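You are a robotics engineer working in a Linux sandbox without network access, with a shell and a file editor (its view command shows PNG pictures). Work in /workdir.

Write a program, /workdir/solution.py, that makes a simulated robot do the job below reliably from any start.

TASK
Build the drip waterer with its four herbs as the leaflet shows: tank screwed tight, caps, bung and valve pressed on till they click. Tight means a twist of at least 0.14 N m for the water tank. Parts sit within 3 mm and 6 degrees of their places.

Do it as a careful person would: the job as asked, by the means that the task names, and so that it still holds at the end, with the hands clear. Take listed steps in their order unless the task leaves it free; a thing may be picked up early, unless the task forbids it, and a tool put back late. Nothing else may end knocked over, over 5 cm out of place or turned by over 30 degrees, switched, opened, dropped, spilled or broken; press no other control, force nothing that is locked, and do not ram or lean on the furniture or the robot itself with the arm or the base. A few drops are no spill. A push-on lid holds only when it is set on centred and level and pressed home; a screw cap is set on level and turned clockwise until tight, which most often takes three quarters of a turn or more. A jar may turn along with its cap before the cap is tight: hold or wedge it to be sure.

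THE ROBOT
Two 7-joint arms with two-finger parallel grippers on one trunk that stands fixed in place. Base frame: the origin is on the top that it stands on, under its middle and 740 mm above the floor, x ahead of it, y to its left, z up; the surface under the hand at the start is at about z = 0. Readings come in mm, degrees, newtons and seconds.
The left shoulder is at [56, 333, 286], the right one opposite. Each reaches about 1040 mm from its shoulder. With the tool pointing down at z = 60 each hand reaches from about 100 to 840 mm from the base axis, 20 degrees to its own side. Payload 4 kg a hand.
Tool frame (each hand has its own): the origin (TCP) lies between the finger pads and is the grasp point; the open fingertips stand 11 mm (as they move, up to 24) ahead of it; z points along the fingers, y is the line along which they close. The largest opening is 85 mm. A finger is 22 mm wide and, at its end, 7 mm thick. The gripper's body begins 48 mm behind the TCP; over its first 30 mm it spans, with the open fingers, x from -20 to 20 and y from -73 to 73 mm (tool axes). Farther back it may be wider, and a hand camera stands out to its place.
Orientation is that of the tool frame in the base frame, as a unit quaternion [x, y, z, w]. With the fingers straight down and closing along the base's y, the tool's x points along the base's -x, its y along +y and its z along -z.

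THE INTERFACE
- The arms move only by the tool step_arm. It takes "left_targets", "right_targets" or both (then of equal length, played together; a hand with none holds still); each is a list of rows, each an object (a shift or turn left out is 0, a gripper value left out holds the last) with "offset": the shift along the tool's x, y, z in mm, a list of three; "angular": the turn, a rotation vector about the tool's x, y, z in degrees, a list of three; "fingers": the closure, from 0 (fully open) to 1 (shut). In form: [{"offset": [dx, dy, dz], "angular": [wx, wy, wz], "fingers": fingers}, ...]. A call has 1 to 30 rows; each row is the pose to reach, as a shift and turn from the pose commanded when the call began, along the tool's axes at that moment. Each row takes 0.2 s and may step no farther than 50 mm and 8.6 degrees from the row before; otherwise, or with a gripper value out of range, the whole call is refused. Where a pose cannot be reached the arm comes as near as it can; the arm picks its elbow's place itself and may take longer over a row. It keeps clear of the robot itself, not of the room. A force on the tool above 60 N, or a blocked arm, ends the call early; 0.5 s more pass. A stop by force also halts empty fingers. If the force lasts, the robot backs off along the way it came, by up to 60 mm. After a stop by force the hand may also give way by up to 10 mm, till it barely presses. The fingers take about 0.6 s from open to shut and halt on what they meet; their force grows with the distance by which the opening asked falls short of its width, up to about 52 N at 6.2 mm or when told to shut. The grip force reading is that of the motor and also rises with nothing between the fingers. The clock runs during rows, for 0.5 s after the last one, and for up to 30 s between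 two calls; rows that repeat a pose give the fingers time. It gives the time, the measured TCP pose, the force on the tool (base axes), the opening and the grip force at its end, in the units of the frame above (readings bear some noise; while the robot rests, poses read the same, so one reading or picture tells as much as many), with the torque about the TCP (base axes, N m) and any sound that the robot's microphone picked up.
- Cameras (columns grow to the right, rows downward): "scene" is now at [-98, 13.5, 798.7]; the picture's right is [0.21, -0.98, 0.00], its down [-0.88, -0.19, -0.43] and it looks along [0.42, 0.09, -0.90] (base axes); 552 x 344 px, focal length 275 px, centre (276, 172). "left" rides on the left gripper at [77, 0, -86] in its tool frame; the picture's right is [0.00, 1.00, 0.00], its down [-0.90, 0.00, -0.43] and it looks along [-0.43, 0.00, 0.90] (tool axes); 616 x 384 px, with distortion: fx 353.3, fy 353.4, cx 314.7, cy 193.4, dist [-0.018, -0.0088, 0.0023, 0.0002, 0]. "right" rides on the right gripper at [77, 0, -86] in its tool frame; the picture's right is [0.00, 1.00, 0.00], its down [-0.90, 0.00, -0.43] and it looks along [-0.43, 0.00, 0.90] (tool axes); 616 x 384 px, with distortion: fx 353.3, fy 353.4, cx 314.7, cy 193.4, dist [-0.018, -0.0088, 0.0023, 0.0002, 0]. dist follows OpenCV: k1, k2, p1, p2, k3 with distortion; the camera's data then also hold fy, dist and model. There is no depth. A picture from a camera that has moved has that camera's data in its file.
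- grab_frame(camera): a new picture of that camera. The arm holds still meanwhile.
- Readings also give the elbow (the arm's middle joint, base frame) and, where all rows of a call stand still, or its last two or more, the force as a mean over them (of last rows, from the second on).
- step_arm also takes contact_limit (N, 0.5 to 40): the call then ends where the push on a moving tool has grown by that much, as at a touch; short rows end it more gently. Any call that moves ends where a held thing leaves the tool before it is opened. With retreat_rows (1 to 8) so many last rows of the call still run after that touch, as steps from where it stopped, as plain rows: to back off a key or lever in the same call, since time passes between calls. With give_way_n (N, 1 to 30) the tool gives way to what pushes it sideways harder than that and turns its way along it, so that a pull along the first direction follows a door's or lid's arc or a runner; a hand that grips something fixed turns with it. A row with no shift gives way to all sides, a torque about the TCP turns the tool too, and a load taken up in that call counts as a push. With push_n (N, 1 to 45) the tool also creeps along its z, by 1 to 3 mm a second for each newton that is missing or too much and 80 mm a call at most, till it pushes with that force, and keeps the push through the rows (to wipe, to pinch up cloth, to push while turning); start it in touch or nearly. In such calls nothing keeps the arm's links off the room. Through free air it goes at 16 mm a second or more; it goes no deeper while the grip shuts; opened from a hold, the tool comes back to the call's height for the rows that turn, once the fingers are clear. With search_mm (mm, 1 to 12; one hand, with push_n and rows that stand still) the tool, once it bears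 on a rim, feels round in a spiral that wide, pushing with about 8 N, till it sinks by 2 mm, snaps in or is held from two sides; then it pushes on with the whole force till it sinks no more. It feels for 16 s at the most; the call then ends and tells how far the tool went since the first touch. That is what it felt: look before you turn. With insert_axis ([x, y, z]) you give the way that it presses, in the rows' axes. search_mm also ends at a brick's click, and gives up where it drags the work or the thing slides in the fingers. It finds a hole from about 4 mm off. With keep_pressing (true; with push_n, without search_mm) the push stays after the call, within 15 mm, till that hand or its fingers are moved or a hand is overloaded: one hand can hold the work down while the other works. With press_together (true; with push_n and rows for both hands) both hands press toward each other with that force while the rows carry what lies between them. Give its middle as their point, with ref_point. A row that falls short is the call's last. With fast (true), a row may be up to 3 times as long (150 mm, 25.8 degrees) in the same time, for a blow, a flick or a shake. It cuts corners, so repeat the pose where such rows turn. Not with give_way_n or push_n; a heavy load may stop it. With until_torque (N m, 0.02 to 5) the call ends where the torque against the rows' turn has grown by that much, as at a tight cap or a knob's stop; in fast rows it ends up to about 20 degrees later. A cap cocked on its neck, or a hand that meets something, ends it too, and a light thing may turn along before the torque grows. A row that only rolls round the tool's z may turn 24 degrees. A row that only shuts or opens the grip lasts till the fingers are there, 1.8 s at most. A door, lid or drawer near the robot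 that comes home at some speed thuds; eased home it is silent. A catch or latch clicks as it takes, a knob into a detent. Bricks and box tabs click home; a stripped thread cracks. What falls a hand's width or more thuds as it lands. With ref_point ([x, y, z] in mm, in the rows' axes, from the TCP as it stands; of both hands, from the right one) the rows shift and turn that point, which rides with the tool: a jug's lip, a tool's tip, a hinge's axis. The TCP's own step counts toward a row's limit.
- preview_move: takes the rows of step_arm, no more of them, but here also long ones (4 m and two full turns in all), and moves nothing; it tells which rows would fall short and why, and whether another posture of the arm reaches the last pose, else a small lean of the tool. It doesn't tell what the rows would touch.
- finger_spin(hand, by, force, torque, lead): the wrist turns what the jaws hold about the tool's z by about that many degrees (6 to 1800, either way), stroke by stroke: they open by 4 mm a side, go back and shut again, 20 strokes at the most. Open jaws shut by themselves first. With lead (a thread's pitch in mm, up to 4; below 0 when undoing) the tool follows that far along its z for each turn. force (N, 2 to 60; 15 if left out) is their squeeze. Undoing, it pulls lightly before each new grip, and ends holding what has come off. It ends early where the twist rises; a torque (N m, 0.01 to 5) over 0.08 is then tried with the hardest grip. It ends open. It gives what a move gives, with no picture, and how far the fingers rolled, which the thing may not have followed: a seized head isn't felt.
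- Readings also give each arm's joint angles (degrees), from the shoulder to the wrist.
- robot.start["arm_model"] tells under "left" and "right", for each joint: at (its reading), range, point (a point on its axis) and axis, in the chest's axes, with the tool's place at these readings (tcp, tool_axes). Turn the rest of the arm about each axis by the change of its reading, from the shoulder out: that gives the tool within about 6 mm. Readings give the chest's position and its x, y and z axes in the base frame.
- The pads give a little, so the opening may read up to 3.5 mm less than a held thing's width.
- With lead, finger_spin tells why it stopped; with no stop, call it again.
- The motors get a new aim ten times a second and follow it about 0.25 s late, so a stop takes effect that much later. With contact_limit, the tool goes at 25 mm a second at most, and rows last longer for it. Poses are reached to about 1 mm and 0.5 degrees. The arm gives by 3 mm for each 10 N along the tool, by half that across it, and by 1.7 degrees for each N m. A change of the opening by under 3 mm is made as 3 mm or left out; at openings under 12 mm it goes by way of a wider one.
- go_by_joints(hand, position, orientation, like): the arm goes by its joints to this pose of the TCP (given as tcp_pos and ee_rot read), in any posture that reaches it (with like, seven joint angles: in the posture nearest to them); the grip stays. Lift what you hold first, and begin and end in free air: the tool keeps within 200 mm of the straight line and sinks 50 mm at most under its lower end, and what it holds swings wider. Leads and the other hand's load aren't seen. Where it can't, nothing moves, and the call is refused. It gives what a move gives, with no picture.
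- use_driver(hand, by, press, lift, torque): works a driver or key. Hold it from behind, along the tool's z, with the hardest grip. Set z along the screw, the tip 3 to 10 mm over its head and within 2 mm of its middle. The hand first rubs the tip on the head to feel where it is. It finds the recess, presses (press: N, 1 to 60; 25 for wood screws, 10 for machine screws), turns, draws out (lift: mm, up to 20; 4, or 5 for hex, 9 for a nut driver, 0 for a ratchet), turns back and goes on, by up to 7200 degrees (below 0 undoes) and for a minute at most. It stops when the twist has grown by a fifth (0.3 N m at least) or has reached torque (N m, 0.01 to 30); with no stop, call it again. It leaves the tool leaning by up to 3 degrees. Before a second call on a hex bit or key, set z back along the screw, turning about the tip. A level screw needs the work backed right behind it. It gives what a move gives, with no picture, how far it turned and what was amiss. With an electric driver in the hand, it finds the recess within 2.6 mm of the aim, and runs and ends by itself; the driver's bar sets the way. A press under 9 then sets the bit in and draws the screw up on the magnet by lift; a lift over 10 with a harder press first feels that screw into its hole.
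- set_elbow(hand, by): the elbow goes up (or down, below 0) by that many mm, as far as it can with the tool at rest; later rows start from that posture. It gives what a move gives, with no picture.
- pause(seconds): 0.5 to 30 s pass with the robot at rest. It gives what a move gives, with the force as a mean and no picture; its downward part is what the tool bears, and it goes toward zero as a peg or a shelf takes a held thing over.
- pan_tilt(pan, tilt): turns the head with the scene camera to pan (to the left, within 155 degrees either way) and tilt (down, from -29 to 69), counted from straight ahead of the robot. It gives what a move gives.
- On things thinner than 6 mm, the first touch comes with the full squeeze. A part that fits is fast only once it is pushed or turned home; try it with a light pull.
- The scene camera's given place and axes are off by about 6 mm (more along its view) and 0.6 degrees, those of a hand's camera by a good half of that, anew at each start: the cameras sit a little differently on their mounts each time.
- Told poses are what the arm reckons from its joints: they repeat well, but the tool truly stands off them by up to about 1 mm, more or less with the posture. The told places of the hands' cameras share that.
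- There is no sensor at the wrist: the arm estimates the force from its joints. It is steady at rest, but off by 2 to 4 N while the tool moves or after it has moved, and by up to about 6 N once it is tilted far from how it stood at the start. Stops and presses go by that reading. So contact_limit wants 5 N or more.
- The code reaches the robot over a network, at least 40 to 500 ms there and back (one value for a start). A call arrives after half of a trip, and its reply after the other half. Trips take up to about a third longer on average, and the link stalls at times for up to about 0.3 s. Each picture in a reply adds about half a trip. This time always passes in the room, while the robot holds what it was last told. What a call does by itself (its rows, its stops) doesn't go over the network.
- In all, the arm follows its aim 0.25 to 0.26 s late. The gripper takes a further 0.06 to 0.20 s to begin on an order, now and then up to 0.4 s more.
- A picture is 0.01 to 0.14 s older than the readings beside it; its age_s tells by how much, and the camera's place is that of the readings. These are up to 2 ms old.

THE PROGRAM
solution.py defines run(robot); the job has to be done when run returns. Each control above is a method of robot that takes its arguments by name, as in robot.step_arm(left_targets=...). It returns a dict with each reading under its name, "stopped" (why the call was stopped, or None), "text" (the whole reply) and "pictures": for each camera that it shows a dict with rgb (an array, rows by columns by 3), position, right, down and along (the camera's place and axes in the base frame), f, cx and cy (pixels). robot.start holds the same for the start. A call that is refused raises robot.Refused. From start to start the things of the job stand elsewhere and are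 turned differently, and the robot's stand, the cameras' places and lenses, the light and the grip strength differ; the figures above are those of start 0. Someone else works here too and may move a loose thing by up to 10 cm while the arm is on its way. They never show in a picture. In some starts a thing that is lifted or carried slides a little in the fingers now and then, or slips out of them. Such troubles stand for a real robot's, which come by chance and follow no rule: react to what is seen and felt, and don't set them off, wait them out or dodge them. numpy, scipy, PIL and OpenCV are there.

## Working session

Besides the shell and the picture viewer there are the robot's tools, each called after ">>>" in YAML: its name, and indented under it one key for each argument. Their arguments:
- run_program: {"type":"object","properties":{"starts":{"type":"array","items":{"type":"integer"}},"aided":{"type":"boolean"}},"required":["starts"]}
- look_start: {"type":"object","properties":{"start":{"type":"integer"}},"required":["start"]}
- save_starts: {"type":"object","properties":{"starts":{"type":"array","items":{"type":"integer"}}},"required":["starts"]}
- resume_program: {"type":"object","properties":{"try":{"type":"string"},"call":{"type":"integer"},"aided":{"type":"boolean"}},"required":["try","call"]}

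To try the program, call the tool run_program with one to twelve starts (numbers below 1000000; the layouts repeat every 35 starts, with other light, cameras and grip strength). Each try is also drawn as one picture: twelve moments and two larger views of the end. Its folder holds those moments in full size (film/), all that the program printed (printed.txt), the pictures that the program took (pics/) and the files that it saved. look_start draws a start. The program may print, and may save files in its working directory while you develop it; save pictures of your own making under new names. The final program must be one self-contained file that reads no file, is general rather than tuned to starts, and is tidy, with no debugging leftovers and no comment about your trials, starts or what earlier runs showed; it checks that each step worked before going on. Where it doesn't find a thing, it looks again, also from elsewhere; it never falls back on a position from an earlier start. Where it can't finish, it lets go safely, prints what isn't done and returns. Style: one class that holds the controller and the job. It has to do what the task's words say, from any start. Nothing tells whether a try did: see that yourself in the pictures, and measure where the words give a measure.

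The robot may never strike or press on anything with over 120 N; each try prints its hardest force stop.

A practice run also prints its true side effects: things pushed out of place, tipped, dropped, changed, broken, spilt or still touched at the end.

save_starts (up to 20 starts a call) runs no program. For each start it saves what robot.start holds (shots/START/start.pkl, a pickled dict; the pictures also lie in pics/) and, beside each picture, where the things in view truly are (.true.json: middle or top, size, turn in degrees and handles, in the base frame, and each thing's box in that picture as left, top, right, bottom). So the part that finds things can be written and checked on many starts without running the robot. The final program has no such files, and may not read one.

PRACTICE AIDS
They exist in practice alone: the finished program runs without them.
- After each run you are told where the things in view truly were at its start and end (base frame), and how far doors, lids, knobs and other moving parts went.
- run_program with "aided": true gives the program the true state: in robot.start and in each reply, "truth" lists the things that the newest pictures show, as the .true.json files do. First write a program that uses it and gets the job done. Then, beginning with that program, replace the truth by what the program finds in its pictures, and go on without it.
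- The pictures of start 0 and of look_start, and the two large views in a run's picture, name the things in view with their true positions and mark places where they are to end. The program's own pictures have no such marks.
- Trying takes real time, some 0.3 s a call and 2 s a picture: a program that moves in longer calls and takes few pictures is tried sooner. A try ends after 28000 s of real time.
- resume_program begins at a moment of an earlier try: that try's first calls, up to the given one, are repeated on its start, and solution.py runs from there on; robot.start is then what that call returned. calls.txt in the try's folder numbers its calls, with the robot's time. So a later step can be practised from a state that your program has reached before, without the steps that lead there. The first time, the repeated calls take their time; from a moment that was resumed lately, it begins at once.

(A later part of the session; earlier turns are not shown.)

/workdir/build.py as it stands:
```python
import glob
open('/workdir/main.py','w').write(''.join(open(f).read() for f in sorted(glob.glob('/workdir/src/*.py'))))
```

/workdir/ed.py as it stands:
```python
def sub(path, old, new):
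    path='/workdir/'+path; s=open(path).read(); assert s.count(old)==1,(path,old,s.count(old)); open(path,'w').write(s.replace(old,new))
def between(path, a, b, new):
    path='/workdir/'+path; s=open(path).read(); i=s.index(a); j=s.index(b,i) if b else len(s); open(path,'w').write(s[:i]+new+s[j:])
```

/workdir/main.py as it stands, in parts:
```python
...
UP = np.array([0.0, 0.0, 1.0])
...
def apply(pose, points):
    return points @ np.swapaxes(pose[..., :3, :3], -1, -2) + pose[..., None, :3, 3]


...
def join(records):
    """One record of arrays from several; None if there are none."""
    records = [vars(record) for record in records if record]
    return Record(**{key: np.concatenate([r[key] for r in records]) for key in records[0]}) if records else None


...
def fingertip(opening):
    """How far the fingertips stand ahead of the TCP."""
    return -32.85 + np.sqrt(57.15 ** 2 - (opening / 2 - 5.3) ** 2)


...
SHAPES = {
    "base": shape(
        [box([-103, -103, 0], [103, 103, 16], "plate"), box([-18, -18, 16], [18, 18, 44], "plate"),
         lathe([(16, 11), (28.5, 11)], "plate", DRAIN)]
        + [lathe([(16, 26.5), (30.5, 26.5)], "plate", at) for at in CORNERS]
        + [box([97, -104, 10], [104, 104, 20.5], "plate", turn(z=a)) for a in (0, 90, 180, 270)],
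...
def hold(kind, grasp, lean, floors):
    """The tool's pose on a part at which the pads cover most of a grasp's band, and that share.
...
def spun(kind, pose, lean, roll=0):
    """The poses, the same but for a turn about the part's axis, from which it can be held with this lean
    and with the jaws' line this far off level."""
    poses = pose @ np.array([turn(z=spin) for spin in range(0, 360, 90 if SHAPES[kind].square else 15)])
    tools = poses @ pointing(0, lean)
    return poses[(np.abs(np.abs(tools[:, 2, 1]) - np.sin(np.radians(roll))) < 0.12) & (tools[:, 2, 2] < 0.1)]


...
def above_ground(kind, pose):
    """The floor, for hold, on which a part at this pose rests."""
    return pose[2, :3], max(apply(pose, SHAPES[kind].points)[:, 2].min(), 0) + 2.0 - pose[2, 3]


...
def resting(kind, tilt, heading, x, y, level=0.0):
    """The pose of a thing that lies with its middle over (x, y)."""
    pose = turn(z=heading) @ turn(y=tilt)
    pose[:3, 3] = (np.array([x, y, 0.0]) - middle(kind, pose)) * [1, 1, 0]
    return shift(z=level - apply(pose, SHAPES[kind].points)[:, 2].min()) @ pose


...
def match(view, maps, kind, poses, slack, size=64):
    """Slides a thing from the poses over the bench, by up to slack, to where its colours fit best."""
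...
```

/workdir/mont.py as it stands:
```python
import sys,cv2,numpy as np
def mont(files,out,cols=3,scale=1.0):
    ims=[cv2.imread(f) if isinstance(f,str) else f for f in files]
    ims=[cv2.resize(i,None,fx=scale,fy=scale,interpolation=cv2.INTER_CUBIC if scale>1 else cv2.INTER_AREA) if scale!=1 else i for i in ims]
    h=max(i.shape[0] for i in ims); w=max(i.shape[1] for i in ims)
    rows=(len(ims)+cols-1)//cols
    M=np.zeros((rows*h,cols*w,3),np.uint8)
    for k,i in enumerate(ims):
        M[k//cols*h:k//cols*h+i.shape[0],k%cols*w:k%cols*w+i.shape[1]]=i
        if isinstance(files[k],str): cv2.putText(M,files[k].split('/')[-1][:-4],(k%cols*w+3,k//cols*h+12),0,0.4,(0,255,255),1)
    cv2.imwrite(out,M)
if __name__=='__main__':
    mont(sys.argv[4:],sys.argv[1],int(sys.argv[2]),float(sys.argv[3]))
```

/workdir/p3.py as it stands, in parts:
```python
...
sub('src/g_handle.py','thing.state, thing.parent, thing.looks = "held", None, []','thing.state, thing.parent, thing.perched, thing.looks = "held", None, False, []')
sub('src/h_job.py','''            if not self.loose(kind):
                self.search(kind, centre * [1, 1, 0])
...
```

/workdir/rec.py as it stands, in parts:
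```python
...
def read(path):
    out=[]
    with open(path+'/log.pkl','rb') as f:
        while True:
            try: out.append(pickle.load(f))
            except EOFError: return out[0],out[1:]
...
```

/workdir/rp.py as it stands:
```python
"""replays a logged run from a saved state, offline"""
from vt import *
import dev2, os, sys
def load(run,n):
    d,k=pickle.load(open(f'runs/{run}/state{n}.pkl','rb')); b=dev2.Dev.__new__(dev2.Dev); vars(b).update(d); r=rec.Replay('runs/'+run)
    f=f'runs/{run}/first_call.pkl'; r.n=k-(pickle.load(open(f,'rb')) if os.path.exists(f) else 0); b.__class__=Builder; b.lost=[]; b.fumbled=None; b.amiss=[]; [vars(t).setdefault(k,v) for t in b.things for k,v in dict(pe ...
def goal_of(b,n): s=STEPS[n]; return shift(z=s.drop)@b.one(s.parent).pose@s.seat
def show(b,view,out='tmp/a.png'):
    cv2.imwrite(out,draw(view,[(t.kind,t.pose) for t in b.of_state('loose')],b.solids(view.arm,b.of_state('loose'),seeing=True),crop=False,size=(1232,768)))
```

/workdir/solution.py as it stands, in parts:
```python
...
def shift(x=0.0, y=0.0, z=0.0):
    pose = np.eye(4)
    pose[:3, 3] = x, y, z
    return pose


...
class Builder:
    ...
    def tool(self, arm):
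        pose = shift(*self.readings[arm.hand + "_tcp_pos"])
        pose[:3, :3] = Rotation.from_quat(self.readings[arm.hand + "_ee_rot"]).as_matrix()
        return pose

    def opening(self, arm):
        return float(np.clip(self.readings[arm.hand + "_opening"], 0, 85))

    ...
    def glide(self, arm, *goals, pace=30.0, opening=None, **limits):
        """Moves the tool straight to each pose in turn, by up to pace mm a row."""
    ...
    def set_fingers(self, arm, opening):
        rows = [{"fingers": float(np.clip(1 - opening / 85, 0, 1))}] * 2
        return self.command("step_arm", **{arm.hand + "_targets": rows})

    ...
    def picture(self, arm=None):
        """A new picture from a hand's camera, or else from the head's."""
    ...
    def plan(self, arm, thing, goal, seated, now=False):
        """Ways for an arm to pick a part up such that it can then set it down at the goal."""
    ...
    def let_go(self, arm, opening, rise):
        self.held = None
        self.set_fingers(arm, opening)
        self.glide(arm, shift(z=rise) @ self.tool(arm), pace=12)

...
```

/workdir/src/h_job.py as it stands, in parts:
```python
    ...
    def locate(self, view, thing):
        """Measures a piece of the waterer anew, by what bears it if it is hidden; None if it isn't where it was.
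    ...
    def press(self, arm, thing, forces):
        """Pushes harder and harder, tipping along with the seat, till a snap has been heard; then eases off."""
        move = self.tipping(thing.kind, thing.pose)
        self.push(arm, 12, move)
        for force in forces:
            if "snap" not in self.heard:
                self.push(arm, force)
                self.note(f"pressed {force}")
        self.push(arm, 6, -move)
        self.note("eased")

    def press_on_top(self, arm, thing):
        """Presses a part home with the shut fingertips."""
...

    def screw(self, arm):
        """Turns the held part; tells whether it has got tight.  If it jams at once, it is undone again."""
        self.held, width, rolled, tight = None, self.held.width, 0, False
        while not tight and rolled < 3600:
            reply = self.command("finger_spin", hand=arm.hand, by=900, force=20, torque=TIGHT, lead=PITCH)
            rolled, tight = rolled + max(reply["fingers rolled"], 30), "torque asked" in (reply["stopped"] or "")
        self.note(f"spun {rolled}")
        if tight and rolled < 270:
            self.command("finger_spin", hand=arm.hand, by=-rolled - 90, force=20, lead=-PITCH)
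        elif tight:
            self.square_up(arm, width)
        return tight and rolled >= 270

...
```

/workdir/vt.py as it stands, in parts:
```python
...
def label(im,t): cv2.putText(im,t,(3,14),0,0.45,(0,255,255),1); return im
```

```bash
cd /workdir; cat > t97.py <<'E'
import glob,re,collections
S=collections.defaultdict(list)
for f in sorted(glob.glob('runs/0[234]*/log.txt')):
    t=open(f).read()
    for blk in re.split(r'\n(?=== )',t):
        m=re.match(r'== (\d+) (\w+)',blk)
        if not m or m[2] not in('valve','bung','cap') or ' left ' not in blk or 'eased' not in blk: continue
        tilt=re.findall(r'picked True.*tilt (\d+)',blk); ev=[]
        for l in blk.split('\n'):
            if 'heard: snap' in l: ev.append('S')
            elif 'pressed' in l: ev.append(l.split()[1])
            elif 'eased' in l: ev.append('|')
        S[m[2]].append((f.split('/')[1],' '.join(ev)))
for k,v in S.items():
    top=[x for x in v if 'S' not in x[1].split('|')[0]]
    print(k,len(v),collections.Counter(re.sub(r'.*S ?','',x[1].split('|')[0]).strip() for x in v if x not in top),'top',len(top)); print('  ',top[-12:])
E
python3 t97.py; grep -h "air valve\|^ok" runs/0[34]*/printed.txt | head -3
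```

```text
bung 51 Counter({'27': 24, '34': 14, '20': 6, '40': 2, '': 1}) top 4
   [('021_start0', '20 27 34 | 25 35 S 45 |'), ('035_start22', '20 27 34 | 25 35 45 45 |'), ('038_start93', '20 27 34 40 45 | 25 S 35 |'), ('042_start102', '20 27 34 40 45 |')]
cap 151 Counter({'27': 72, '20': 65, '34': 8}) top 6
   [('021_start2', '20 27 34 | 25 35 45 45 |'), ('021_start2', '20 27 34 | 25 S 35 |'), ('031_start19', '20 27 34 | S 25 |'), ('033_start8', '20 27 34 | S 25 |'), ('034_start19', '20 27 34 | S 25 |'), ('038_start65', '20 27 34 40 45 | S 25 |')]
valve 34 Counter({'20': 11, '27': 11, '': 4, '34': 2}) top 6
   [('031_start1', '20 27 34 | 25 35 45 45 |'), ('031_start19', '20 27 34 |'), ('034_start37', '20 27 34 | 25 35 45 45 |'), ('034_start37', '20 27 34 | S 25 |'), ('034_start39', '20 27 34 | S 25 |'), ('047_start2', '20 27 34 40 45 | S 25 |')]
ok 18  t 1481.5 cpu 127
ok -1  t 288.3 cpu 32
ok -1  t 269.7 cpu 34
```

```bash
cd /workdir; grep -h "== 18" -A32 runs/034_start37/log.txt | grep -v "stopped in row" | cut -c1-170 | head -60; grep -h "== 18" -A25 runs/031_start1/log.txt | grep -v "stopped in row" | cut -c1-170 | head -24
```

```text
== 18 valve call 599 t 1233.8 cpu 136
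  pick right valve [ 333.5 -264.2    8.7] seated
   picked True o 18.0 tilt 30
  [624] fit_held valve sup 1.00 n 45 ch [ 0.2  0.3  1.5 -0.1 -2.5  0.2] at [307.1  51.  346.9] err [-0.9  2.  -0.1] (-60.0, 1)
  [624] held valve slide [ 0.7  0.2  1.5 -0.1 -2.5  0.2] err [-0.9  2.  -0.1] 1
  [624] locate lid sup 0.98 n 81 ch [-1.1  1.6 -0.2  3.2  2.   0. ] at [306.9  51.  299.3] err [-0.1  1.   0.3] (-72.0, 0)
    left 5.4 | t 1282.9 right [318.2, 31.3, 341.2] F [1.4, 0.9, 0.7] M [-0.17, 0.05, 0.37] o 18.0
    pushed, left 4.5 | t 1284.9 right [318.5, 31.4, 340.0] F [2.5, 1.5, 11.7] M [-0.04, 0.2, 0.57] o 18.0
    pressed 20 | t 1288.8 right [318.6, 31.6, 338.9] F [1.4, 1.9, 19.5] M [-0.04, 0.06, 0.46] o 18.0
    pressed 27 | t 1290.8 right [319.1, 31.6, 337.9] F [1.5, 1.2, 26.9] M [0.08, 0.18, 0.41] o 18.0
    pressed 34 | t 1292.7 right [319.7, 32.3, 335.7] F [1.4, 0.9, 31.9] M [0.4, 0.29, 0.43] o 18.0
    eased | t 1294.7 right [319.0, 31.5, 336.6] F [0.9, 0.5, 6.0] M [-0.05, 0.03, 0.28] o 18.0
  [635] sits valve sup 0.81 n 36 ch [-0.3  1.2 -3.1 -2.6 -2.3  0. ] at [306.6  52.1 314.4] err [-1.4  3.1 -6.6] (-60.0, 7)
    pressed 25 | t 1306.5 right [314.4, 38.4, 351.0] F [1.1, 2.0, 24.8] M [-0.02, 0.2, 0.42] o 0.0
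    pressed 35 | t 1308.4 right [314.6, 38.8, 350.2] F [2.0, 3.3, 35.2] M [-0.02, 0.3, 0.6] o 0.0
    pressed 45 | t 1310.4 right [314.4, 38.6, 349.3] F [1.3, 3.8, 44.1] M [0.07, 0.28, 0.54] o 0.0
    pressed 45 | t 1312.3 right [314.8, 38.5, 349.3] F [0.8, 3.8, 45.6] M [0.07, 0.27, 0.46] o 0.0
    eased | t 1314.3 right [315.4, 37.7, 351.3] F [2.6, 1.5, 5.6] M [-0.13, 0.21, 0.49] o 0.0
Trying again, as the valve isn't fast in its seat.
== 18 valve call 644 t 1316.0 cpu 139
  pick right valve [306.9  51.  317.5] seated
  [647] confirm valve sup 1.00 n 54 ch [-0.8  2.4  0.   0.   0.   0. ] at [306.2  53.4 317.5] err [-1.8  3.4 -1.5] (-60.0, 7)
   picked True o 17.6 tilt 15
  [653] fit_held valve sup 0.90 n 71 ch [ 0.8  0.1 -0.7  0.2  4.9 -0.1] at [309.2  49.4 348.1] err [-0.8  0.4 -0.9] (-60.0, 6)
  [653] held valve slide [-0.2  0.1 -0.7  0.2  4.9 -0.1] err [-0.8  0.4 -0.9] 6
  [653] locate lid sup 0.38 n 88 ch [-0.1  0.6  0.2 -0.8 -0.6  0. ] at [306.9  51.6 299.7] err [ -3.1   3.6 -29.3] (-70.0, 0)
  [653] locate strainer sup 0.08 n 1 ch [ 0.7  0.4 -0.  -0.   0.   0. ] at [308.7  49.7 276. ] err [-0.3 -0.3 -0. ] (-54.0, 0)
  [653] locate tank sup 0.91 n 54 ch [-3.3  1.7 -0.5 -0.8 -2.1  0. ] at [306.8  51.8 227.5] err [-2.2  1.8 -0.5] (-149.0, 0)
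    left 8.1 | t 1337.0 right [297.7, 56.5, 347.7] F [0.8, 1.9, 1.4] M [-0.24, 0.02, 0.15] o 17.6
    pushed, left 6.9 | t 1339.0 right [297.6, 56.4, 346.5] F [-0.1, -0.4, 10.6] M [0.08, 0.11, -0.03] o 17.6
    pressed 20 | t 1342.9 right [297.7, 57.4, 344.6] F [-1.4, 0.2, 18.4] M [-0.02, -0.02, 0.03] o 17.6
    pressed 27 | t 1344.8 right [298.2, 57.9, 344.3] F [-1.4, 1.3, 27.9] M [-0.23, 0.11, 0.06] o 17.6
    pressed 34 | t 1346.8 right [298.4, 58.1, 344.1] F [-0.5, 0.8, 34.0] M [-0.32, 0.09, 0.06] o 17.6
    eased | t 1348.7 right [298.6, 56.1, 344.7] F [-0.1, 1.8, 5.8] M [-0.18, 0.09, 0.12] o 17.6
  [664] sits valve sup 0.95 n 78 ch [ 2.8 -1.1  1.3 -3.8 -3.4  0. ] at [306.4  51.5 318.8] err [-0.6  0.5 -0.2] (-65.0, 7)
   [668] heard: snap
    pressed 25 | t 1360.5 right [301.6, 55.8, 354.6] F [-1.0, 0.5, 23.6] M [-0.01, -0.19, 0.09] o 0.0
    eased | t 1362.4 right [301.9, 55.5, 355.3] F [0.6, 0.3, 6.5] M [-0.03, 0.07, 0.05] o 0.0
== 18 valve call 644 t 1378.8 cpu 124
  pick right valve [172.7 -13.3   8.7] seated
  [659] confirm valve sup 1.00 n 39 ch [ 0.2 -0.3  0.   0.   0.   0.1] at [172.4 -13.5   8.7] err None None
   picked True o 18.0 tilt 30
  [669] fit_held valve sup 0.52 n 33 ch [-2.5 -0.   2.  -0.1  8.1 -0.2] at [345.2  74.5 347.2] err None None
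  [669] held valve slide [-12.5  -0.1  11.4   0.   17.    0. ] err None None
  [669] locate lid sup 0.48 n 29 ch [ 1.5 -1.6  0.  -0.1 -0.4  0. ] at [348.6  71.6 302. ] err [ 1.6 -1.4  3. ] (12.0, 0)
    left -1.4 | t 1435.3 right [364.0, 61.7, 353.3] F [-2.2, -0.6, 1.5] M [-0.32, -0.12, -0.1] o 18.0
    pressed 20 | t 1439.6 right [363.0, 62.5, 345.8] F [-1.3, -0.1, 15.8] M [-0.05, 0.12, -0.1] o 18.0
    pressed 27 | t 1441.7 right [363.2, 63.1, 340.8] F [-2.0, 0.4, 27.7] M [0.02, 0.03, -0.06] o 18.0
    pressed 34 | t 1443.8 right [362.9, 63.8, 338.7] F [-3.0, 1.3, 31.6] M [-0.05, 0.07, 0.01] o 17.6
    eased | t 1445.9 right [363.6, 62.4, 339.6] F [-2.0, 0.7, 6.3] M [-0.21, -0.14, 0.01] o 17.6
  [679] sits valve sup 0.74 n 31 ch [-2.9  1.6  1.4 -0.3 -1.7  0. ] at [345.8  73.2 320.9] err None None
    pressed 25 | t 1459.5 right [355.0, 68.7, 354.3] F [-1.0, 1.0, 25.7] M [-0.26, 0.08, 0.03] o 0.0
    pressed 35 | t 1461.7 right [354.4, 68.8, 353.9] F [-1.5, 0.6, 35.5] M [-0.07, -0.01, -0.07] o 0.0
    pressed 45 | t 1463.8 right [354.4, 69.4, 353.6] F [-3.3, 0.7, 45.6] M [-0.06, -0.15, -0.22] o 0.0
    pressed 45 | t 1465.9 right [354.1, 69.1, 353.6] F [-3.0, 1.1, 44.6] M [-0.09, -0.18, -0.07] o 0.0
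    eased | t 1468.0 right [355.4, 68.0, 355.0] F [-0.6, 1.6, 5.2] M [-0.35, 0.11, 0.03] o 0.0
```

```bash
cd /workdir; cat > t98.py <<'E'
from rp import *
for kind in('valve','bung'):
  form=SHAPES[kind]; pose=resting(kind,90,0,300,0)
  for reach in (8,10,11.5,13):
    out=[]
    for lean in range(-90,91,15):
        fr=spun(kind,pose,lean)
        if len(fr):
            g,s=hold(kind,form.grasps[0],lean,[above_ground(kind,fr[0]),(UP,reach)])
            tip=fingertip(form.grasps[0][2]); e=apply(g,np.c_[np.linspace(-11,11,45),np.zeros(45),np.full(45,tip)]); near=e[np.abs(e[:,0])<5.8]
            out.append(f'{lean}:{s:.2f}/{near[:,2].min() if len(near) else 99:.0f}')
    print(kind,reach,' '.join(out))
E
python3 t98.py
```

```text
valve 8 -90:1.00/99 -75:1.00/8 -60:0.53/8 -45:0.47/12 -30:0.60/13 -15:0.73/11 0:1.00/9 15:0.73/11 30:0.60/13 45:0.47/12 60:0.53/8 75:1.00/8 90:1.00/99
valve 10 -90:0.87/99 -75:0.93/10 -60:0.40/10 -45:0.33/14 -30:0.47/15 -15:0.60/13 0:0.87/11 15:0.60/13 30:0.47/15 45:0.33/14 60:0.40/10 75:0.93/10 90:0.93/99
valve 11.5 -90:0.80/99 -75:0.80/12 -60:0.27/12 -45:0.20/16 -30:0.40/16 -15:0.53/14 0:0.80/12 15:0.53/14 30:0.40/16 45:0.20/16 60:0.27/12 75:0.80/12 90:0.80/99
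valve 13 -90:0.67/99 -75:0.73/13 -60:0.20/13 -45:0.13/17 -30:0.27/18 -15:0.47/16 0:0.67/14 15:0.47/16 30:0.27/18 45:0.13/17 60:0.20/13 75:0.73/13 90:0.73/99
bung 8 -90:1.00/99 -75:1.00/8 -60:0.80/9 -45:0.60/10 -30:0.67/11 -15:0.87/10 0:1.00/8 15:0.87/10 30:0.67/11 45:0.60/10 60:0.80/9 75:1.00/8 90:1.00/99
bung 10 -90:0.87/99 -75:0.93/10 -60:0.67/11 -45:0.47/12 -30:0.53/13 -15:0.73/12 0:0.93/10 15:0.73/12 30:0.53/13 45:0.47/12 60:0.67/11 75:0.93/10 90:0.93/99
bung 11.5 -90:0.80/99 -75:0.80/12 -60:0.60/12 -45:0.33/14 -30:0.47/14 -15:0.60/14 0:0.80/12 15:0.60/14 30:0.47/14 45:0.33/14 60:0.60/12 75:0.80/12 90:0.80/99
bung 13 -90:0.67/99 -75:0.73/13 -60:0.47/14 -45:0.27/15 -30:0.33/16 -15:0.53/15 0:0.73/13 15:0.53/15 30:0.33/16 45:0.27/15 60:0.47/14 75:0.73/13 90:0.73/99
```

```bash
cd /workdir; python3 - <<'E'
from ed import *
sub('src/h_job.py','''    def screw(self, arm):''','''    def press_crosswise(self, arm, thing):
        """Grips a part from its other two sides, which sets it upright if it has cocked, and presses it."""
        ways = self.plan(arm, thing, thing.pose, True, now=True)
        if ways:
            ways.cost += 100 * np.abs((thing.pose @ ways.spins @ ways.grips)[:, :3, 1] @ self.tool(arm)[:3, 1])
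            self.set_fingers(arm, 85)
        best = self.reach(arm, ways)
        if best is not None:
            self.locate(self.picture(arm), thing.parent)
            end = shift(z=2) @ thing.pose @ ways.spins[best] @ ways.grips[best]
            self.glide(arm, shift(z=30) @ end, pace=15, opening=ways.opening[best])
            if not self.glide(arm, end, pace=5, contact_limit=8)["stopped"]:
                self.set_fingers(arm, ways.widths[best] - SHAPES[thing.kind].squeeze)
                self.press(arm, thing, (20, 27, 34, 40, 45))
            self.let_go(arm, ways.opening[best], 60)

    def screw(self, arm):''')
sub('src/h_job.py','''            if "snap" not in self.heard:
                self.press_on_top(arm, thing)
''','''            for remedy in (self.press_on_top, self.press_crosswise, self.press_on_top):
                if "snap" not in self.heard:
                    remedy(arm, thing)
''')
E
python3 build.py; printf "import sys; sys.path.insert(0,'/workdir')\nfrom dev2 import run\n" > solution.py
```

```text
(no output)
```

>>> run_program:
  starts: [115,111,113,82,84,67]
  aided: true

```text
start 115: the program ran to its end; ended at 941 s after 511 calls; force stops 0; side effects: none; picture: runs/049_start115/film.png
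truly, at the start (base frame, mm): waterer base middle [237.0, -423.0, 22.0], turned -98.0 degrees; square post middle [462.0, -755.0, 79.0], turned -90.0 degrees; pipe cross middle [184.0, -180.0, 21.0], turned -23.0 degrees; potted herb middle [299.0, -900.0, 42.0], turned 48.0 degrees; dripper middle [116.0, -600.0, 6.0], turned -51.0 degrees; potted herb middle [124.0, -818.0, 42.0], turned -68.0 degrees; potted herb middle [259.0, -773.0, 42.0], turned 141.0 degrees; dripper middle [47.0, -612.0, 6.0], turned -101.0 degrees; potted herb middle [552.0, -762.0, 42.0], turned 61.0 degrees; dripper middle [334.0, -777.0, 6.0], turned 123.0 degrees; tank strainer middle [469.0, -50.0, 16.0], turned 7.0 degrees; tank lid middle [425.0, -257.0, 15.0], turned 61.0 degrees; dripper cap middle [211.0, -688.0, 10.0], turned -89.0 degrees; dripper cap middle [306.0, -601.0, 10.0], turned 17.0 degrees; dripper cap middle [192.0, -838.0, 10.0], turned 110.0 degrees; dripper cap middle [362.0, -578.0, 10.0], turned 147.0 degrees
truly, at the end (base frame, mm): tank strainer middle [469.0, -50.0, 16.0], turned 7.0 degrees; tank lid middle [425.0, -257.0, 15.0], turned 61.0 degrees; water tank middle [344.0, -92.0, 30.0], turned -54.0 degrees
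FAILED 6  [('dripper', (6.0, 86), ''), ('cross', 'unfound', [('cross', [264.0, -481.0, 79.0], 127, 485)])]

start 111: the program ran to its end; ended at 1093 s after 554 calls; force stops 0; side effects: none; picture: runs/049_start111/film.png
truly, at the start (base frame, mm): waterer base middle [274.0, -312.0, 22.0], turned 0.0 degrees; square post middle [462.0, -655.0, 79.0], turned -90.0 degrees; pipe cross middle [197.0, -88.0, 21.0], turned 88.0 degrees; potted herb middle [168.0, -490.0, 42.0], turned -36.0 degrees; dripper middle [171.0, -695.0, 6.0], turned 106.0 degrees; potted herb middle [185.0, -600.0, 42.0], turned -90.0 degrees; potted herb middle [45.0, -670.0, 42.0], turned 132.0 degrees; dripper middle [332.0, -550.0, 6.0], turned -116.0 degrees; potted herb middle [296.0, -662.0, 42.0], turned 49.0 degrees; dripper middle [378.0, -813.0, 6.0], turned 20.0 degrees; tank strainer middle [516.0, -70.0, 16.0], turned -37.0 degrees; tank lid middle [438.0, -248.0, 15.0], turned -148.0 degrees; dripper cap middle [596.0, -664.0, 10.0], turned -165.0 degrees; dripper cap middle [327.0, -795.0, 10.0], turned -52.0 degrees; dripper cap middle [274.0, -475.0, 10.0], turned -165.0 degrees; dripper cap middle [243.0, -546.0, 10.0], turned -62.0 degrees
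truly, at the end (base frame, mm): 
ok 18 14 worst 1.7 [('turn', 0), ('valve', [1.0, 1.0, 1.0], 6)] [('dripper', (6.0, 85), '')]

start 113: the program ran to its end; ended at 1040 s after 532 calls; force stops 0; side effects: none; picture: runs/049_start113/film.png
truly, at the start (base frame, mm): waterer base middle [296.0, -480.0, 22.0], turned -85.0 degrees; square post middle [462.0, -755.0, 79.0], turned -90.0 degrees; pipe cross middle [146.0, -159.0, 21.0], turned 82.0 degrees; potted herb middle [47.0, -640.0, 42.0], turned 102.0 degrees; potted herb middle [78.0, -832.0, 42.0], turned -12.0 degrees; dripper middle [92.0, -498.0, 6.0], turned -169.0 degrees; potted herb middle [264.0, -779.0, 42.0], turned 107.0 degrees; dripper middle [541.0, -776.0, 6.0], turned 150.0 degrees; potted herb middle [297.0, -910.0, 42.0], turned -83.0 degrees; dripper middle [367.0, -760.0, 6.0], turned 151.0 degrees; tank strainer middle [351.0, -194.0, 16.0], turned 143.0 degrees; tank lid middle [228.0, -295.0, 15.0], turned -178.0 degrees; dripper cap middle [123.0, -602.0, 10.0], turned 165.0 degrees; dripper cap middle [144.0, -770.0, 10.0], turned -101.0 degrees; dripper cap middle [327.0, -654.0, 10.0], turned -66.0 degrees; dripper cap middle [447.0, -379.0, 10.0], turned 79.0 degrees
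truly, at the end (base frame, mm): 
ok 18 15 worst 1.7 [('turn', 0)]

start 82: the program ran to its end; ended at 953 s after 480 calls; force stops 0; side effects: none; picture: runs/049_start82/film.png
truly, at the start (base frame, mm): waterer base middle [294.0, 54.0, 22.0], turned -89.0 degrees; square post middle [462.0, -255.0, 79.0], turned -90.0 degrees; pipe cross middle [252.0, 316.0, 21.0], turned -28.0 degrees; potted herb middle [22.0, -205.0, 42.0], turned -167.0 degrees; dripper middle [263.0, -170.0, 6.0], turned -22.0 degrees; potted herb middle [207.0, -101.0, 42.0], turned -4.0 degrees; dripper middle [496.0, -222.0, 6.0], turned 161.0 degrees; potted herb middle [362.0, -101.0, 42.0], turned 166.0 degrees; dripper middle [352.0, -304.0, 6.0], turned -178.0 degrees; potted herb middle [59.0, -97.0, 42.0], turned -8.0 degrees; dripper middle [359.0, -231.0, 6.0], turned 15.0 degrees; tank strainer middle [396.0, 326.0, 16.0], turned -84.0 degrees; tank lid middle [415.0, 219.0, 15.0], turned -98.0 degrees; dripper cap middle [350.0, -410.0, 10.0], turned -7.0 degrees; dripper cap middle [210.0, -280.0, 10.0], turned 56.0 degrees; dripper cap middle [269.0, -246.0, 10.0], turned 90.0 degrees
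truly, at the end (base frame, mm): dripper middle [494.0, -297.0, 6.0], turned 154.0 degrees; dripper cap middle [350.0, -410.0, 10.0], turned -7.0 degrees; dripper cap middle [210.0, -280.0, 10.0], turned 56.0 degrees; air valve middle [499.0, -323.0, 9.0], turned -66.0 degrees
FAILED 10  [('dripper', (6.0, 86), 'P'), ('dripper', (6.0, 86), '')]

start 84: the program ran to its end; ended at 1584 s after 719 calls; force stops 0; side effects: none; picture: runs/049_start84/film.png
truly, at the start (base frame, mm): waterer base middle [309.0, 50.0, 22.0], turned -90.0 degrees; square post middle [462.0, -255.0, 79.0], turned -90.0 degrees; pipe cross middle [237.0, 268.0, 21.0], turned 12.0 degrees; potted herb middle [229.0, -108.0, 42.0], turned 93.0 degrees; dripper middle [110.0, 0.0, 6.0], turned -5.0 degrees; potted herb middle [367.0, -376.0, 42.0], turned 127.0 degrees; dripper middle [593.0, -197.0, 6.0], turned -70.0 degrees; potted herb middle [623.0, -287.0, 42.0], turned -164.0 degrees; dripper middle [168.0, -312.0, 6.0], turned -165.0 degrees; potted herb middle [202.0, -218.0, 42.0], turned -162.0 degrees; dripper middle [556.0, -247.0, 6.0], turned -101.0 degrees; tank strainer middle [430.0, 318.0, 16.0], turned 4.0 degrees; tank lid middle [422.0, 221.0, 15.0], turned -104.0 degrees; dripper cap middle [167.0, -61.0, 10.0], turned -41.0 degrees; dripper cap middle [90.0, -144.0, 10.0], turned 0.0 degrees; dripper cap middle [270.0, -184.0, 10.0], turned -14.0 degrees
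truly, at the end (base frame, mm): 
ok 18 16 worst 2.3 [('turn', 0)] [('dripper', (6.0, 85), ''), ('strainer', (16.0, 0), '')]

start 67: the program ran to its end; ended at 1039 s after 529 calls; force stops 0; side effects: none; picture: runs/049_start67/film.png
truly, at the start (base frame, mm): waterer base middle [203.0, 76.0, 22.0], turned 85.0 degrees; square post middle [462.0, -205.0, 79.0], turned -90.0 degrees; pipe cross middle [319.0, 277.0, 21.0], turned 2.0 degrees; potted herb middle [382.0, 76.0, 42.0], turned -27.0 degrees; dripper middle [345.0, -338.0, 6.0], turned -137.0 degrees; potted herb middle [45.0, -177.0, 42.0], turned -97.0 degrees; dripper middle [219.0, -99.0, 6.0], turned -94.0 degrees; potted herb middle [295.0, -102.0, 42.0], turned 5.0 degrees; dripper middle [460.0, 27.0, 6.0], turned -142.0 degrees; potted herb middle [250.0, -227.0, 42.0], turned 91.0 degrees; dripper middle [463.0, -36.0, 6.0], turned 90.0 degrees; tank strainer middle [453.0, 262.0, 16.0], turned -78.0 degrees; tank lid middle [388.0, 456.0, 15.0], turned -37.0 degrees; dripper cap middle [126.0, -255.0, 10.0], turned 62.0 degrees; dripper cap middle [305.0, -242.0, 10.0], turned -91.0 degrees; dripper cap middle [367.0, -241.0, 10.0], turned -88.0 degrees
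truly, at the end (base frame, mm): 
ok 18 16 worst 1.5 [('turn', 1)]
```

```bash
cd /workdir; grep -h "== 17" -A50 runs/049_start111/log.txt | grep -v "stopped in row" | cut -c1-170; echo; grep -h "== 10" -A200 runs/049_start82/log.txt | grep -v "stopped in row\|genexpr" | cut -c1-150 | head -60
```

```text
== 17 lid call 488 t 983.4 cpu 103
  pick right lid [ 438.8 -247.7   15. ] seated
  confirm 492 True lid [ 438.  -247.9   15. ] 0 [0. 0.] ([438.0, -248.0, 15.0], 0)
   picked True o 22.1 tilt 0
  [501] fit_held lid sup 0.91 n 114 ch [-0.1 -0.  -0.2  0.  -0.2  0. ] at [ 273.1 -312.5  326.9] err [-0.9  0.5 -0.1] (-148.0, 0)
  [501] held lid slide [-0.1 -0.  -0.2  0.  -0.2  0. ] err [-0.9  0.5 -0.1] 0
  [501] locate strainer sup 0.92 n 53 ch [ 0.   1.7 -0.4 -0.2  0.1  0. ] at [ 273.7 -311.   275.6] err [-0.3  0.  -0.4] (-53.0, 0)
    left -0.3 | t 1009.1 right [274.7, -310.1, 328.3] F [0.9, -1.4, 3.3] M [0.19, 0.37, 0.07] o 22.1
  [506] sits lid sup 1.00 n 93 ch [ 1.3  0.3  0.6  0.1 -0.   0. ] at [ 275.  -310.7  300.1] err [0.  0.3 1.1] (-148.0, 0)
== 18 valve call 506 t 1012.4 cpu 106
  pick right valve [ 255.4 -594.9    8.7] seated
  confirm 513 True valve [ 255.3 -594.5    8.7] 90 [-0.2 -1. ] ([255.0, -595.0, 9.0], 90)
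   picked True o 17.9 tilt 30
  [523] fit_held valve sup 0.87 n 38 ch [-0.5  0.1  0.  -0.  -0.3  0. ] at [ 272.8 -310.8  347.4] err [-0.2  1.2 -0.6] (-91.0, 1)
  [523] held valve slide [-0.4  0.1  0.  -0.  -0.3  0. ] err [-0.2  1.2 -0.6] 1
  [523] locate lid sup 0.85 n 78 ch [ 1.2  1.2 -0.   0.5 -0.2  0. ] at [ 275.  -309.8  299.5] err [-0.   1.2  0.5] (-148.0, 0)
    left 6.2 | t 1049.5 right [274.7, -330.8, 340.5] F [1.9, -1.0, -1.2] M [-0.14, 0.38, 0.22] o 17.9
    pushed, left 4.3 | t 1051.3 right [275.1, -330.4, 338.3] F [1.5, -1.0, 12.1] M [0.11, 0.31, 0.23] o 17.9
    pressed 20 | t 1054.9 right [275.3, -330.3, 337.1] F [1.0, -1.1, 18.5] M [0.2, 0.22, 0.13] o 17.9
    pressed 27 | t 1056.7 right [275.7, -330.5, 334.5] F [-0.4, -1.4, 25.5] M [0.18, 0.18, -0.01] o 17.9
    pressed 34 | t 1058.5 right [275.7, -330.7, 334.0] F [-0.4, -2.1, 34.2] M [0.44, 0.21, 0.03] o 17.9
    pressed 40 | t 1060.3 right [275.8, -330.6, 333.6] F [-0.3, -2.0, 39.8] M [0.55, 0.25, 0.04] o 17.9
    pressed 45 | t 1062.1 right [275.0, -330.5, 333.3] F [-0.6, -1.4, 46.3] M [0.68, 0.39, 0.06] o 17.9
    eased | t 1063.9 right [274.8, -330.2, 334.7] F [-0.3, -1.7, 5.6] M [0.12, 0.38, -0.06] o 17.9
  [536] sits valve sup 0.97 n 39 ch [ 0.1 -0.7  0.1  0.  -0.5  0. ] at [ 275.1 -310.5  317.6] err [ 0.1  0.5 -0.4] (-91.0, 2)
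   [540] heard: snap
    pressed 25 | t 1074.1 right [275.3, -324.8, 349.9] F [1.5, -0.3, 24.2] M [0.4, 0.38, 0.11] o 0.0
    eased | t 1075.9 right [274.9, -324.4, 350.6] F [1.9, -0.6, 7.3] M [0.09, 0.39, 0.12] o 0.0

== 10 dripper call 422 t 756.2 cpu 163
  search dripper [355.5  -1.6   0. ] call 422
  examine dripper [ 464.3 -253.1   22.2] 426
    perched [ 503.8 -217.1  -10.6] 36 support 0.83 | t 779.2 left [449.0, -145.3, 190.8] F [0.4, -2.5, 1.3] M [0.38, 0.01, 0.16] o 29.2
  FOUND dripper [ 503.8 -217.1  -10.6] 36 perched true ([496.0, -222.0, 6.0], 86) 433
  [436] confirm dripper sup 0.67 n 33 ch [-0.4  0.1 -0.  -0.1  0.2 -0.1] at [ 502.9 -216.5  -10.3] err [  6.9   5.5 -16.3] (161.0, 86)
  confirm 436 True dripper [ 503.3 -216.5  -10.3] 35 [0.  0.6] ([496.0, -222.0, 6.0], 86)
  nudge dripper left [ 503. -217.] by [  8. -59.] tool [-0.  0. -1.]
  [446] confirm dripper sup 0.83 n 10 ch [-0.1 -0.2  0.   0.2  0.1 -0. ] at [ 508.4 -267.4  -10.4] err [ 12.4   9.6 -16.4] (158.0, 86)
  confirm 446 True dripper [ 508.5 -267.2  -10.4] 150 [-0.  -0.5] ([496.0, -277.0, 6.0], 86)
  nudge dripper left [ 508. -267.] by [ 37. -48.] tool [-0.  -0.3 -0.9]
  [454] confirm dripper sup 0.34 n 32 ch [ 0.  -0.3 -0.1  0.2  0.1 -0.1] at [ 538.6 -306.   -10.4] err [ 44.6  -9.  -16.4] (154.0, 86)
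  confirm 454 False dripper [ 538.6 -305.8  -10.3] 27 [0.1 0.5] ([494.0, -297.0, 6.0], 86)
  search dripper [ 536.5 -317.5   -0. ] call 454
  FOUND dripper [ 493.4 -298.3    6.2] 86  true ([494.0, -297.0, 6.0], 86) 456
  confirm 458 True dripper [ 493.9 -296.4    6.2] 86 [0.5 0.9] ([494.0, -297.0, 6.0], 86)
Trying again, as the dripper is out of reach.
== 10 dripper call 458 t 866.2 cpu 276
  confirm 460 True dripper [ 493.8 -295.9    6.2] 86 [0.5 0.9] ([494.0, -297.0, 6.0], 86)
Trying again, as the dripper is out of reach.
== 10 dripper call 460 t 876.0 cpu 285
  confirm 462 True dripper [ 493.6 -296.6    6.2] 86 [0.5 0.9] ([494.0, -297.0, 6.0], 86)
Trying again, as the dripper is out of reach.
== 10 dripper call 462 t 885.8 cpu 293
  confirm 464 True dripper [ 493.5 -296.3    6.2] 86 [0.5 0.9] ([494.0, -297.0, 6.0], 86)
Trying again, as the dripper is out of reach.
== 10 dripper call 464 t 895.4 cpu 302
  confirm 466 True dripper [ 493.6 -296.4    6.2] 86 [0.5 0.9] ([494.0, -297.0, 6.0], 86)
Trying again, as the dripper is out of reach.
== 10 dripper call 466 t 905.1 cpu 311
  confirm 468 True dripper [ 493.5 -296.3    6.2] 86 [0.5 0.9] ([494.0, -297.0, 6.0], 86)
Trying again, as the dripper is out of reach.
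== 10 dripper call 468 t 914.8 cpu 319
  confirm 470 True dripper [ 493.7 -296.2    6.2] 86 [0.5 0.9] ([494.0, -297.0, 6.0], 86)
Trying again, as the dripper is out of reach.
== 10 dripper call 470 t 924.5 cpu 328
  confirm 472 True dripper [ 493.8 -296.2    6.2] 86 [0.5 0.9] ([494.0, -297.0, 6.0], 86)
Trying again, as the dripper is out of reach.
Stopped, as the dripper couldn't be fitted. Not fitted: dripper, cap, cap, cap, cap, tank, strainer, lid, valve.
```

```bash
cd /workdir; cat t83.py; python3 - <<'E'
from vt import *
st,L=rec.read('runs/049_start82')
ims=[]
for n in range(422,437):
    if L[n-1][0]=='grab_frame':
        for h,p in L[n-1][2]['pictures'].items(): ims.append(label(np.ascontiguousarray(p['rgb'][...,::-1]),f'{n} {h}'))
mont(ims[:4],'tmp/a.png',2,1); print(len(ims))
E
sed -n '/^def match/,$p' src/c_see.py
```

```text
from t77 import *
import sys
run=sys.argv[1]; lo,hi=int(sys.argv[2]),int(sys.argv[3]); name=sys.argv[4]; ims=[]
for n,p,T in frames(run):
    if lo<=n<=hi:
        print(n,[(list(map(int,t['centre'])),t['tilt']) for t in T if name in t['name']]); ims.append(cv2.resize(pic(p,str(n)),(462,288)))
mont(ims[:12],'tmp/a.png',3)
5
def match(view, maps, kind, poses, slack, size=64):
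    """Slides a thing from the poses over the bench, by up to slack, to where its colours fit best."""
    centre = middle(kind, poses[0])
    scale = size * apply(inverse(view.camera), centre[None])[0, 2] / (2.6 * SHAPES[kind].size * view.focal[0])
    margin = int(size * slack / (2.6 * SHAPES[kind].size)) + 1
    pixel = project(view, centre[None])[0]
    origin = pixel - size / 2 / scale
    warp = np.c_[scale * np.eye(2), margin - scale * origin]
    colours = {piece.colour for piece in SHAPES[kind].pieces if piece.colour} | {"valid", "clutter"}
    crops = {colour: cv2.warpAffine(maps[colour], warp, (size + 2 * margin,) * 2) for colour in colours}
    best = None
    for pose in poses:
        masks = stencils(view, kind, pose, origin, scale, size)
        whole = sum(masks.values())
        ring = cv2.dilate(whole, np.ones((11, 11))) - cv2.dilate(whole, np.ones((5, 5)))
        masks["clutter"] = -ring * whole.sum() / (ring.sum() + 1)
        scores = sum(cv2.matchTemplate(crops[colour], mask, cv2.TM_CCORR) for colour, mask in masks.items())
        row, column = np.unravel_index(np.argmax(scores), scores.shape)
        score = scores[row, column]
        if best is None or score > best.area * scale ** 2:
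            move = ground(view, pixel + np.array([column - margin, row - margin]) / scale, centre[2])[0] - centre
            shown = (crops["valid"][row:row + size, column:column + size] * whole).sum() / (whole.sum() + 1)
            best = Record(kind=kind, pose=shift(*move) @ pose, area=score / scale ** 2,
                          quality=score / (whole.sum() + 1), shown=shown)
    return best


def recognise(view, maps, kind, x, y, slack, level=0.0):
    """The best of all the ways in which a thing can lie near (x, y)."""
    form, found = SHAPES[kind], []
    for tilt in form.rests:
        span = 360 if tilt % 180 else 90 if form.square else 1
        poses = [resting(kind, tilt, heading, x, y, level) for heading in range(0, span, 15)]
        pose = match(view, maps, kind, poses, slack).pose
        around = shift(*middle(kind, pose))
        poses = [around @ turn(z=by) @ inverse(around) @ pose for by in (range(-9, 10, 3) if span > 1 else [0])]
        found.append(match(view, maps, kind, poses, 0.2 * form.size))
    return max(found, key=lambda each: each.area * (1.04 if each is found[0] else 1))


def mottling(view, solids, kind, pose):
    """How uneven (0 to 1) a picture is where a thing's plain top should show."""
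    form, eye = SHAPES[kind], view.camera[:3, 3]
    face = np.vstack([circle(share * form.plain, form.points[:, 2].max(), 12) for share in np.linspace(0.15, 0.75, 5)])
    face = face[framed(view, project(view, apply(pose, face))) & ~hidden(eye, apply(pose, face), solids, pad=1.5)]
    if not form.plain or len(face) < 30 or angle(pose[:3, 2], eye - pose[:3, 3]) > 65:
        return 0.0
    light = sample(view.logs, project(view, apply(pose, face))[None])[0].mean(1)
    return np.clip(np.std(light - face @ np.linalg.lstsq(face, light, rcond=None)[0]) / 0.08 - 0.8, 0, 1)


def favour(looks, kind, pose):
    """What speaks for a pose besides its outline: a usual tilt does, a mottled top doesn't."""
    usual = abs(angle(pose[:3, 2], UP) - SHAPES[kind].rests[0]) < 5
    return 0.08 * usual - 0.15 * max(mottling(*look, kind, pose) for look in looks)


def settle(looks, maps, kind, pose):
    """Fits a thing on the bench to the edges in its pictures, from this pose and from all other ways to lie there.

    looks: (view, solids) pairs, the newest first; the older ones count where they still show the thing.
    """
    form, view, poses = SHAPES[kind], looks[0][0], [pose]
    for tilt in form.rests if len(form.rests) > 1 else ():
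        for heading in range(0, 360 if tilt % 180 else 1, 20):
            guess = resting(kind, tilt, heading, *middle(kind, pose)[:2])
            poses.append(match(view, maps, kind, [guess], 0.8 * form.size).pose)
    fits = [align(looks[:1], kind, pose, [3, 3, 0, 0, 0, 6 * (form.square or abs(pose[2, 2]) < 0.9)], reach=4)
            for pose in poses]
    fits = sorted(fits, key=lambda fit: -fit.support)[:8]
    supports = [[fit.support for fit in fits]] + [
        [align([look], kind, fit.pose, [1, 1, 0, 0, 0, 1], reach=2).support for fit in fits] for look in looks[1:]]
    scores = np.mean([row for row in supports if max(row) > 0.6 or row is supports[0]], axis=0)
    return fits[np.argmax(scores + [favour(looks, kind, fit.pose) for fit in fits])]


def tumbled(kind, centre, pitch):
    """Poses of a thing with its middle at a point, at all tilts and headings in steps of pitch degrees."""
    turns = [turn(z=heading) @ turn(y=tilt) for tilt in range(0, 181, pitch)
             for heading in range(0, 360 if tilt % 180 or SHAPES[kind].square else 1, pitch)]
    return shift(*centre) @ np.array(turns) @ shift(*-middle(kind, np.eye(4)))


def meeting(eyes, points):
    """The point nearest to the rays from the eyes through the points; where they leave it open, near the points."""
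    rays = unit(np.subtract(points, eyes))
    across = 1.001 * np.eye(3) - rays[:, :, None] * rays[:, None]
    return np.linalg.solve(across.sum(0), np.einsum("nij,nj->i", across, points))


def perch(looks, maps, kind, place):
    """Fits a thing that may lie at any tilt and height near a place to several pictures, each with its evidence."""
    pairs, eyes = [(view, each) for (view, _), each in zip(looks, maps)], [view.camera[:3, 3] for view, _ in looks]

    def located(poses, slack):
        return meeting(eyes, [middle(kind, match(*pair, kind, poses, slack).pose) for pair in pairs])

    centre = located(tumbled(kind, place, 30), SHAPES[kind].size + 15)
    poses = np.array([shift(*located([pose], 12) - centre) @ pose for pose in tumbled(kind, centre, 18)])
    areas = [sum(match(*pair, kind, [pose], 2).area for pair in pairs) for pose in poses]
    fits = [align(looks, kind, pose, [4, 4, 4, 9, 9, 9], reach=5) for pose in poses[np.argsort(areas)[-12:]]]
    fits = [align(looks, kind, fit.pose, [2, 2, 2, 5, 5, 5]) for fit in fits]
    fits.append(align(looks, kind, poses[0], [4, 4, 4, 0, 0, 9], reach=5))
    return max(fits, key=lambda fit: fit.support + favour(looks, kind, fit.pose))


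def patches(view, maps, kind):
    """Places on the bench where the picture has a patch of one of a thing's colours and of about its size."""
    form, found = SHAPES[kind], []
    for colour in dict.fromkeys(piece.colour for piece in form.pieces):
        mask = cv2.morphologyEx((maps[colour] > 0).astype(np.uint8), cv2.MORPH_OPEN, np.ones((2, 2)))
        _, _, stats, centres = cv2.connectedComponentsWithStats(mask)
        places = ground(view, centres, middle(kind, resting(kind, form.rests[0], 0, 0, 0))[2])
        areas = stats[:, 4] * (apply(inverse(view.camera), places)[:, 2] / view.focal[0] / form.size) ** 2
        found += [places[k] for k in np.argsort(-areas) if k and 0.13 < areas[k] < 5]
    return found


def erase(view, maps, kind, pose):
    """Takes the pixels that a thing explains out of the evidence."""
    covered = np.zeros(view.rgb.shape[:2], np.uint8)
    for piece in SHAPES[kind].pieces:
        cv2.fillConvexPoly(covered, cv2.convexHull(project(view, apply(pose, piece.points)).astype(np.int32)), 1)
    covered = cv2.dilate(covered, np.ones((3, 3))) > 0
    for image in maps.values():
        image[covered] = 0


def sightings(view, maps, kinds, hints):
    """The parts of these kinds that a picture shows, at patches of their colours or near (kind, place) hints."""
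    taken = []
    for seeds in (hints, []):
        seeds = seeds + [(kind, place) for kind in kinds for place in patches(view, maps, kind)]
        readings = [recognise(view, maps, kind, *place[:2], 0.7 * SHAPES[kind].size) for kind, place in seeds]
        for reading in sorted(readings, key=lambda each: -each.area * abs(each.quality)):
            found = match(view, maps, reading.kind, [reading.pose], 0)
            if found.shown > 0.6 and found.quality > 0.45:
                taken.append(found)
                erase(view, maps, found.kind, found.pose)
    return taken


def leaflet_edges(view, paper, poses, gap):
    """For each pose, the share of the leaflet's foot and sides that has paper on the inside only."""
    foot, sides = grid([0], np.linspace(-200, 200, 28), [0]), grid([0], [-210, 210], np.arange(10, 150, 15))
    out = gap * np.sign(sides) * [0, 1, 0]
    inner = apply(LEANING, np.vstack([foot + gap * UP, sides - out]))
    outer = np.vstack([foot - [gap, 0, 0], apply(LEANING, sides + out)])
    pixels = [project(view, apply(poses, points).reshape(-1, 3)) for points in (inner, outer)]
    inside, outside = (sample(paper, each.reshape(len(poses), -1, 2)) for each in pixels)
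    return (np.maximum(np.minimum(inside, -outside), 0) * framed(view, pixels[1]).reshape(inside.shape)).mean(1)


def same_turn(thing, pose):
    """Of the poses that look the same for a standing thing, the one nearest to its last."""
    if abs(pose[2, 2]) < 0.9 or thing.pose[2, 2] * pose[2, 2] < 0.9:
        return pose
    spin = untwist(inverse(pose) @ thing.pose)[5]
    return pose @ turn(z=90 * np.round(spin / 90) if SHAPES[thing.kind].square else spin)


def hollow(view, solids, at, radius):
    """How much darker a hole at this pose is than the face round it; 0 if it doesn't show."""
    inner, outer = (apply(at, circle(size, 0, 12)) for size in (0.5 * radius, radius + 2.2))
    if hidden(view.camera[:3, 3], outer, solids).any() or not framed(view, project(view, outer)).all():
        return 0.0
    return np.subtract(*(np.median(sample(view.logs[..., 1], project(view, ring)[None])) for ring in (outer, inner)))
```

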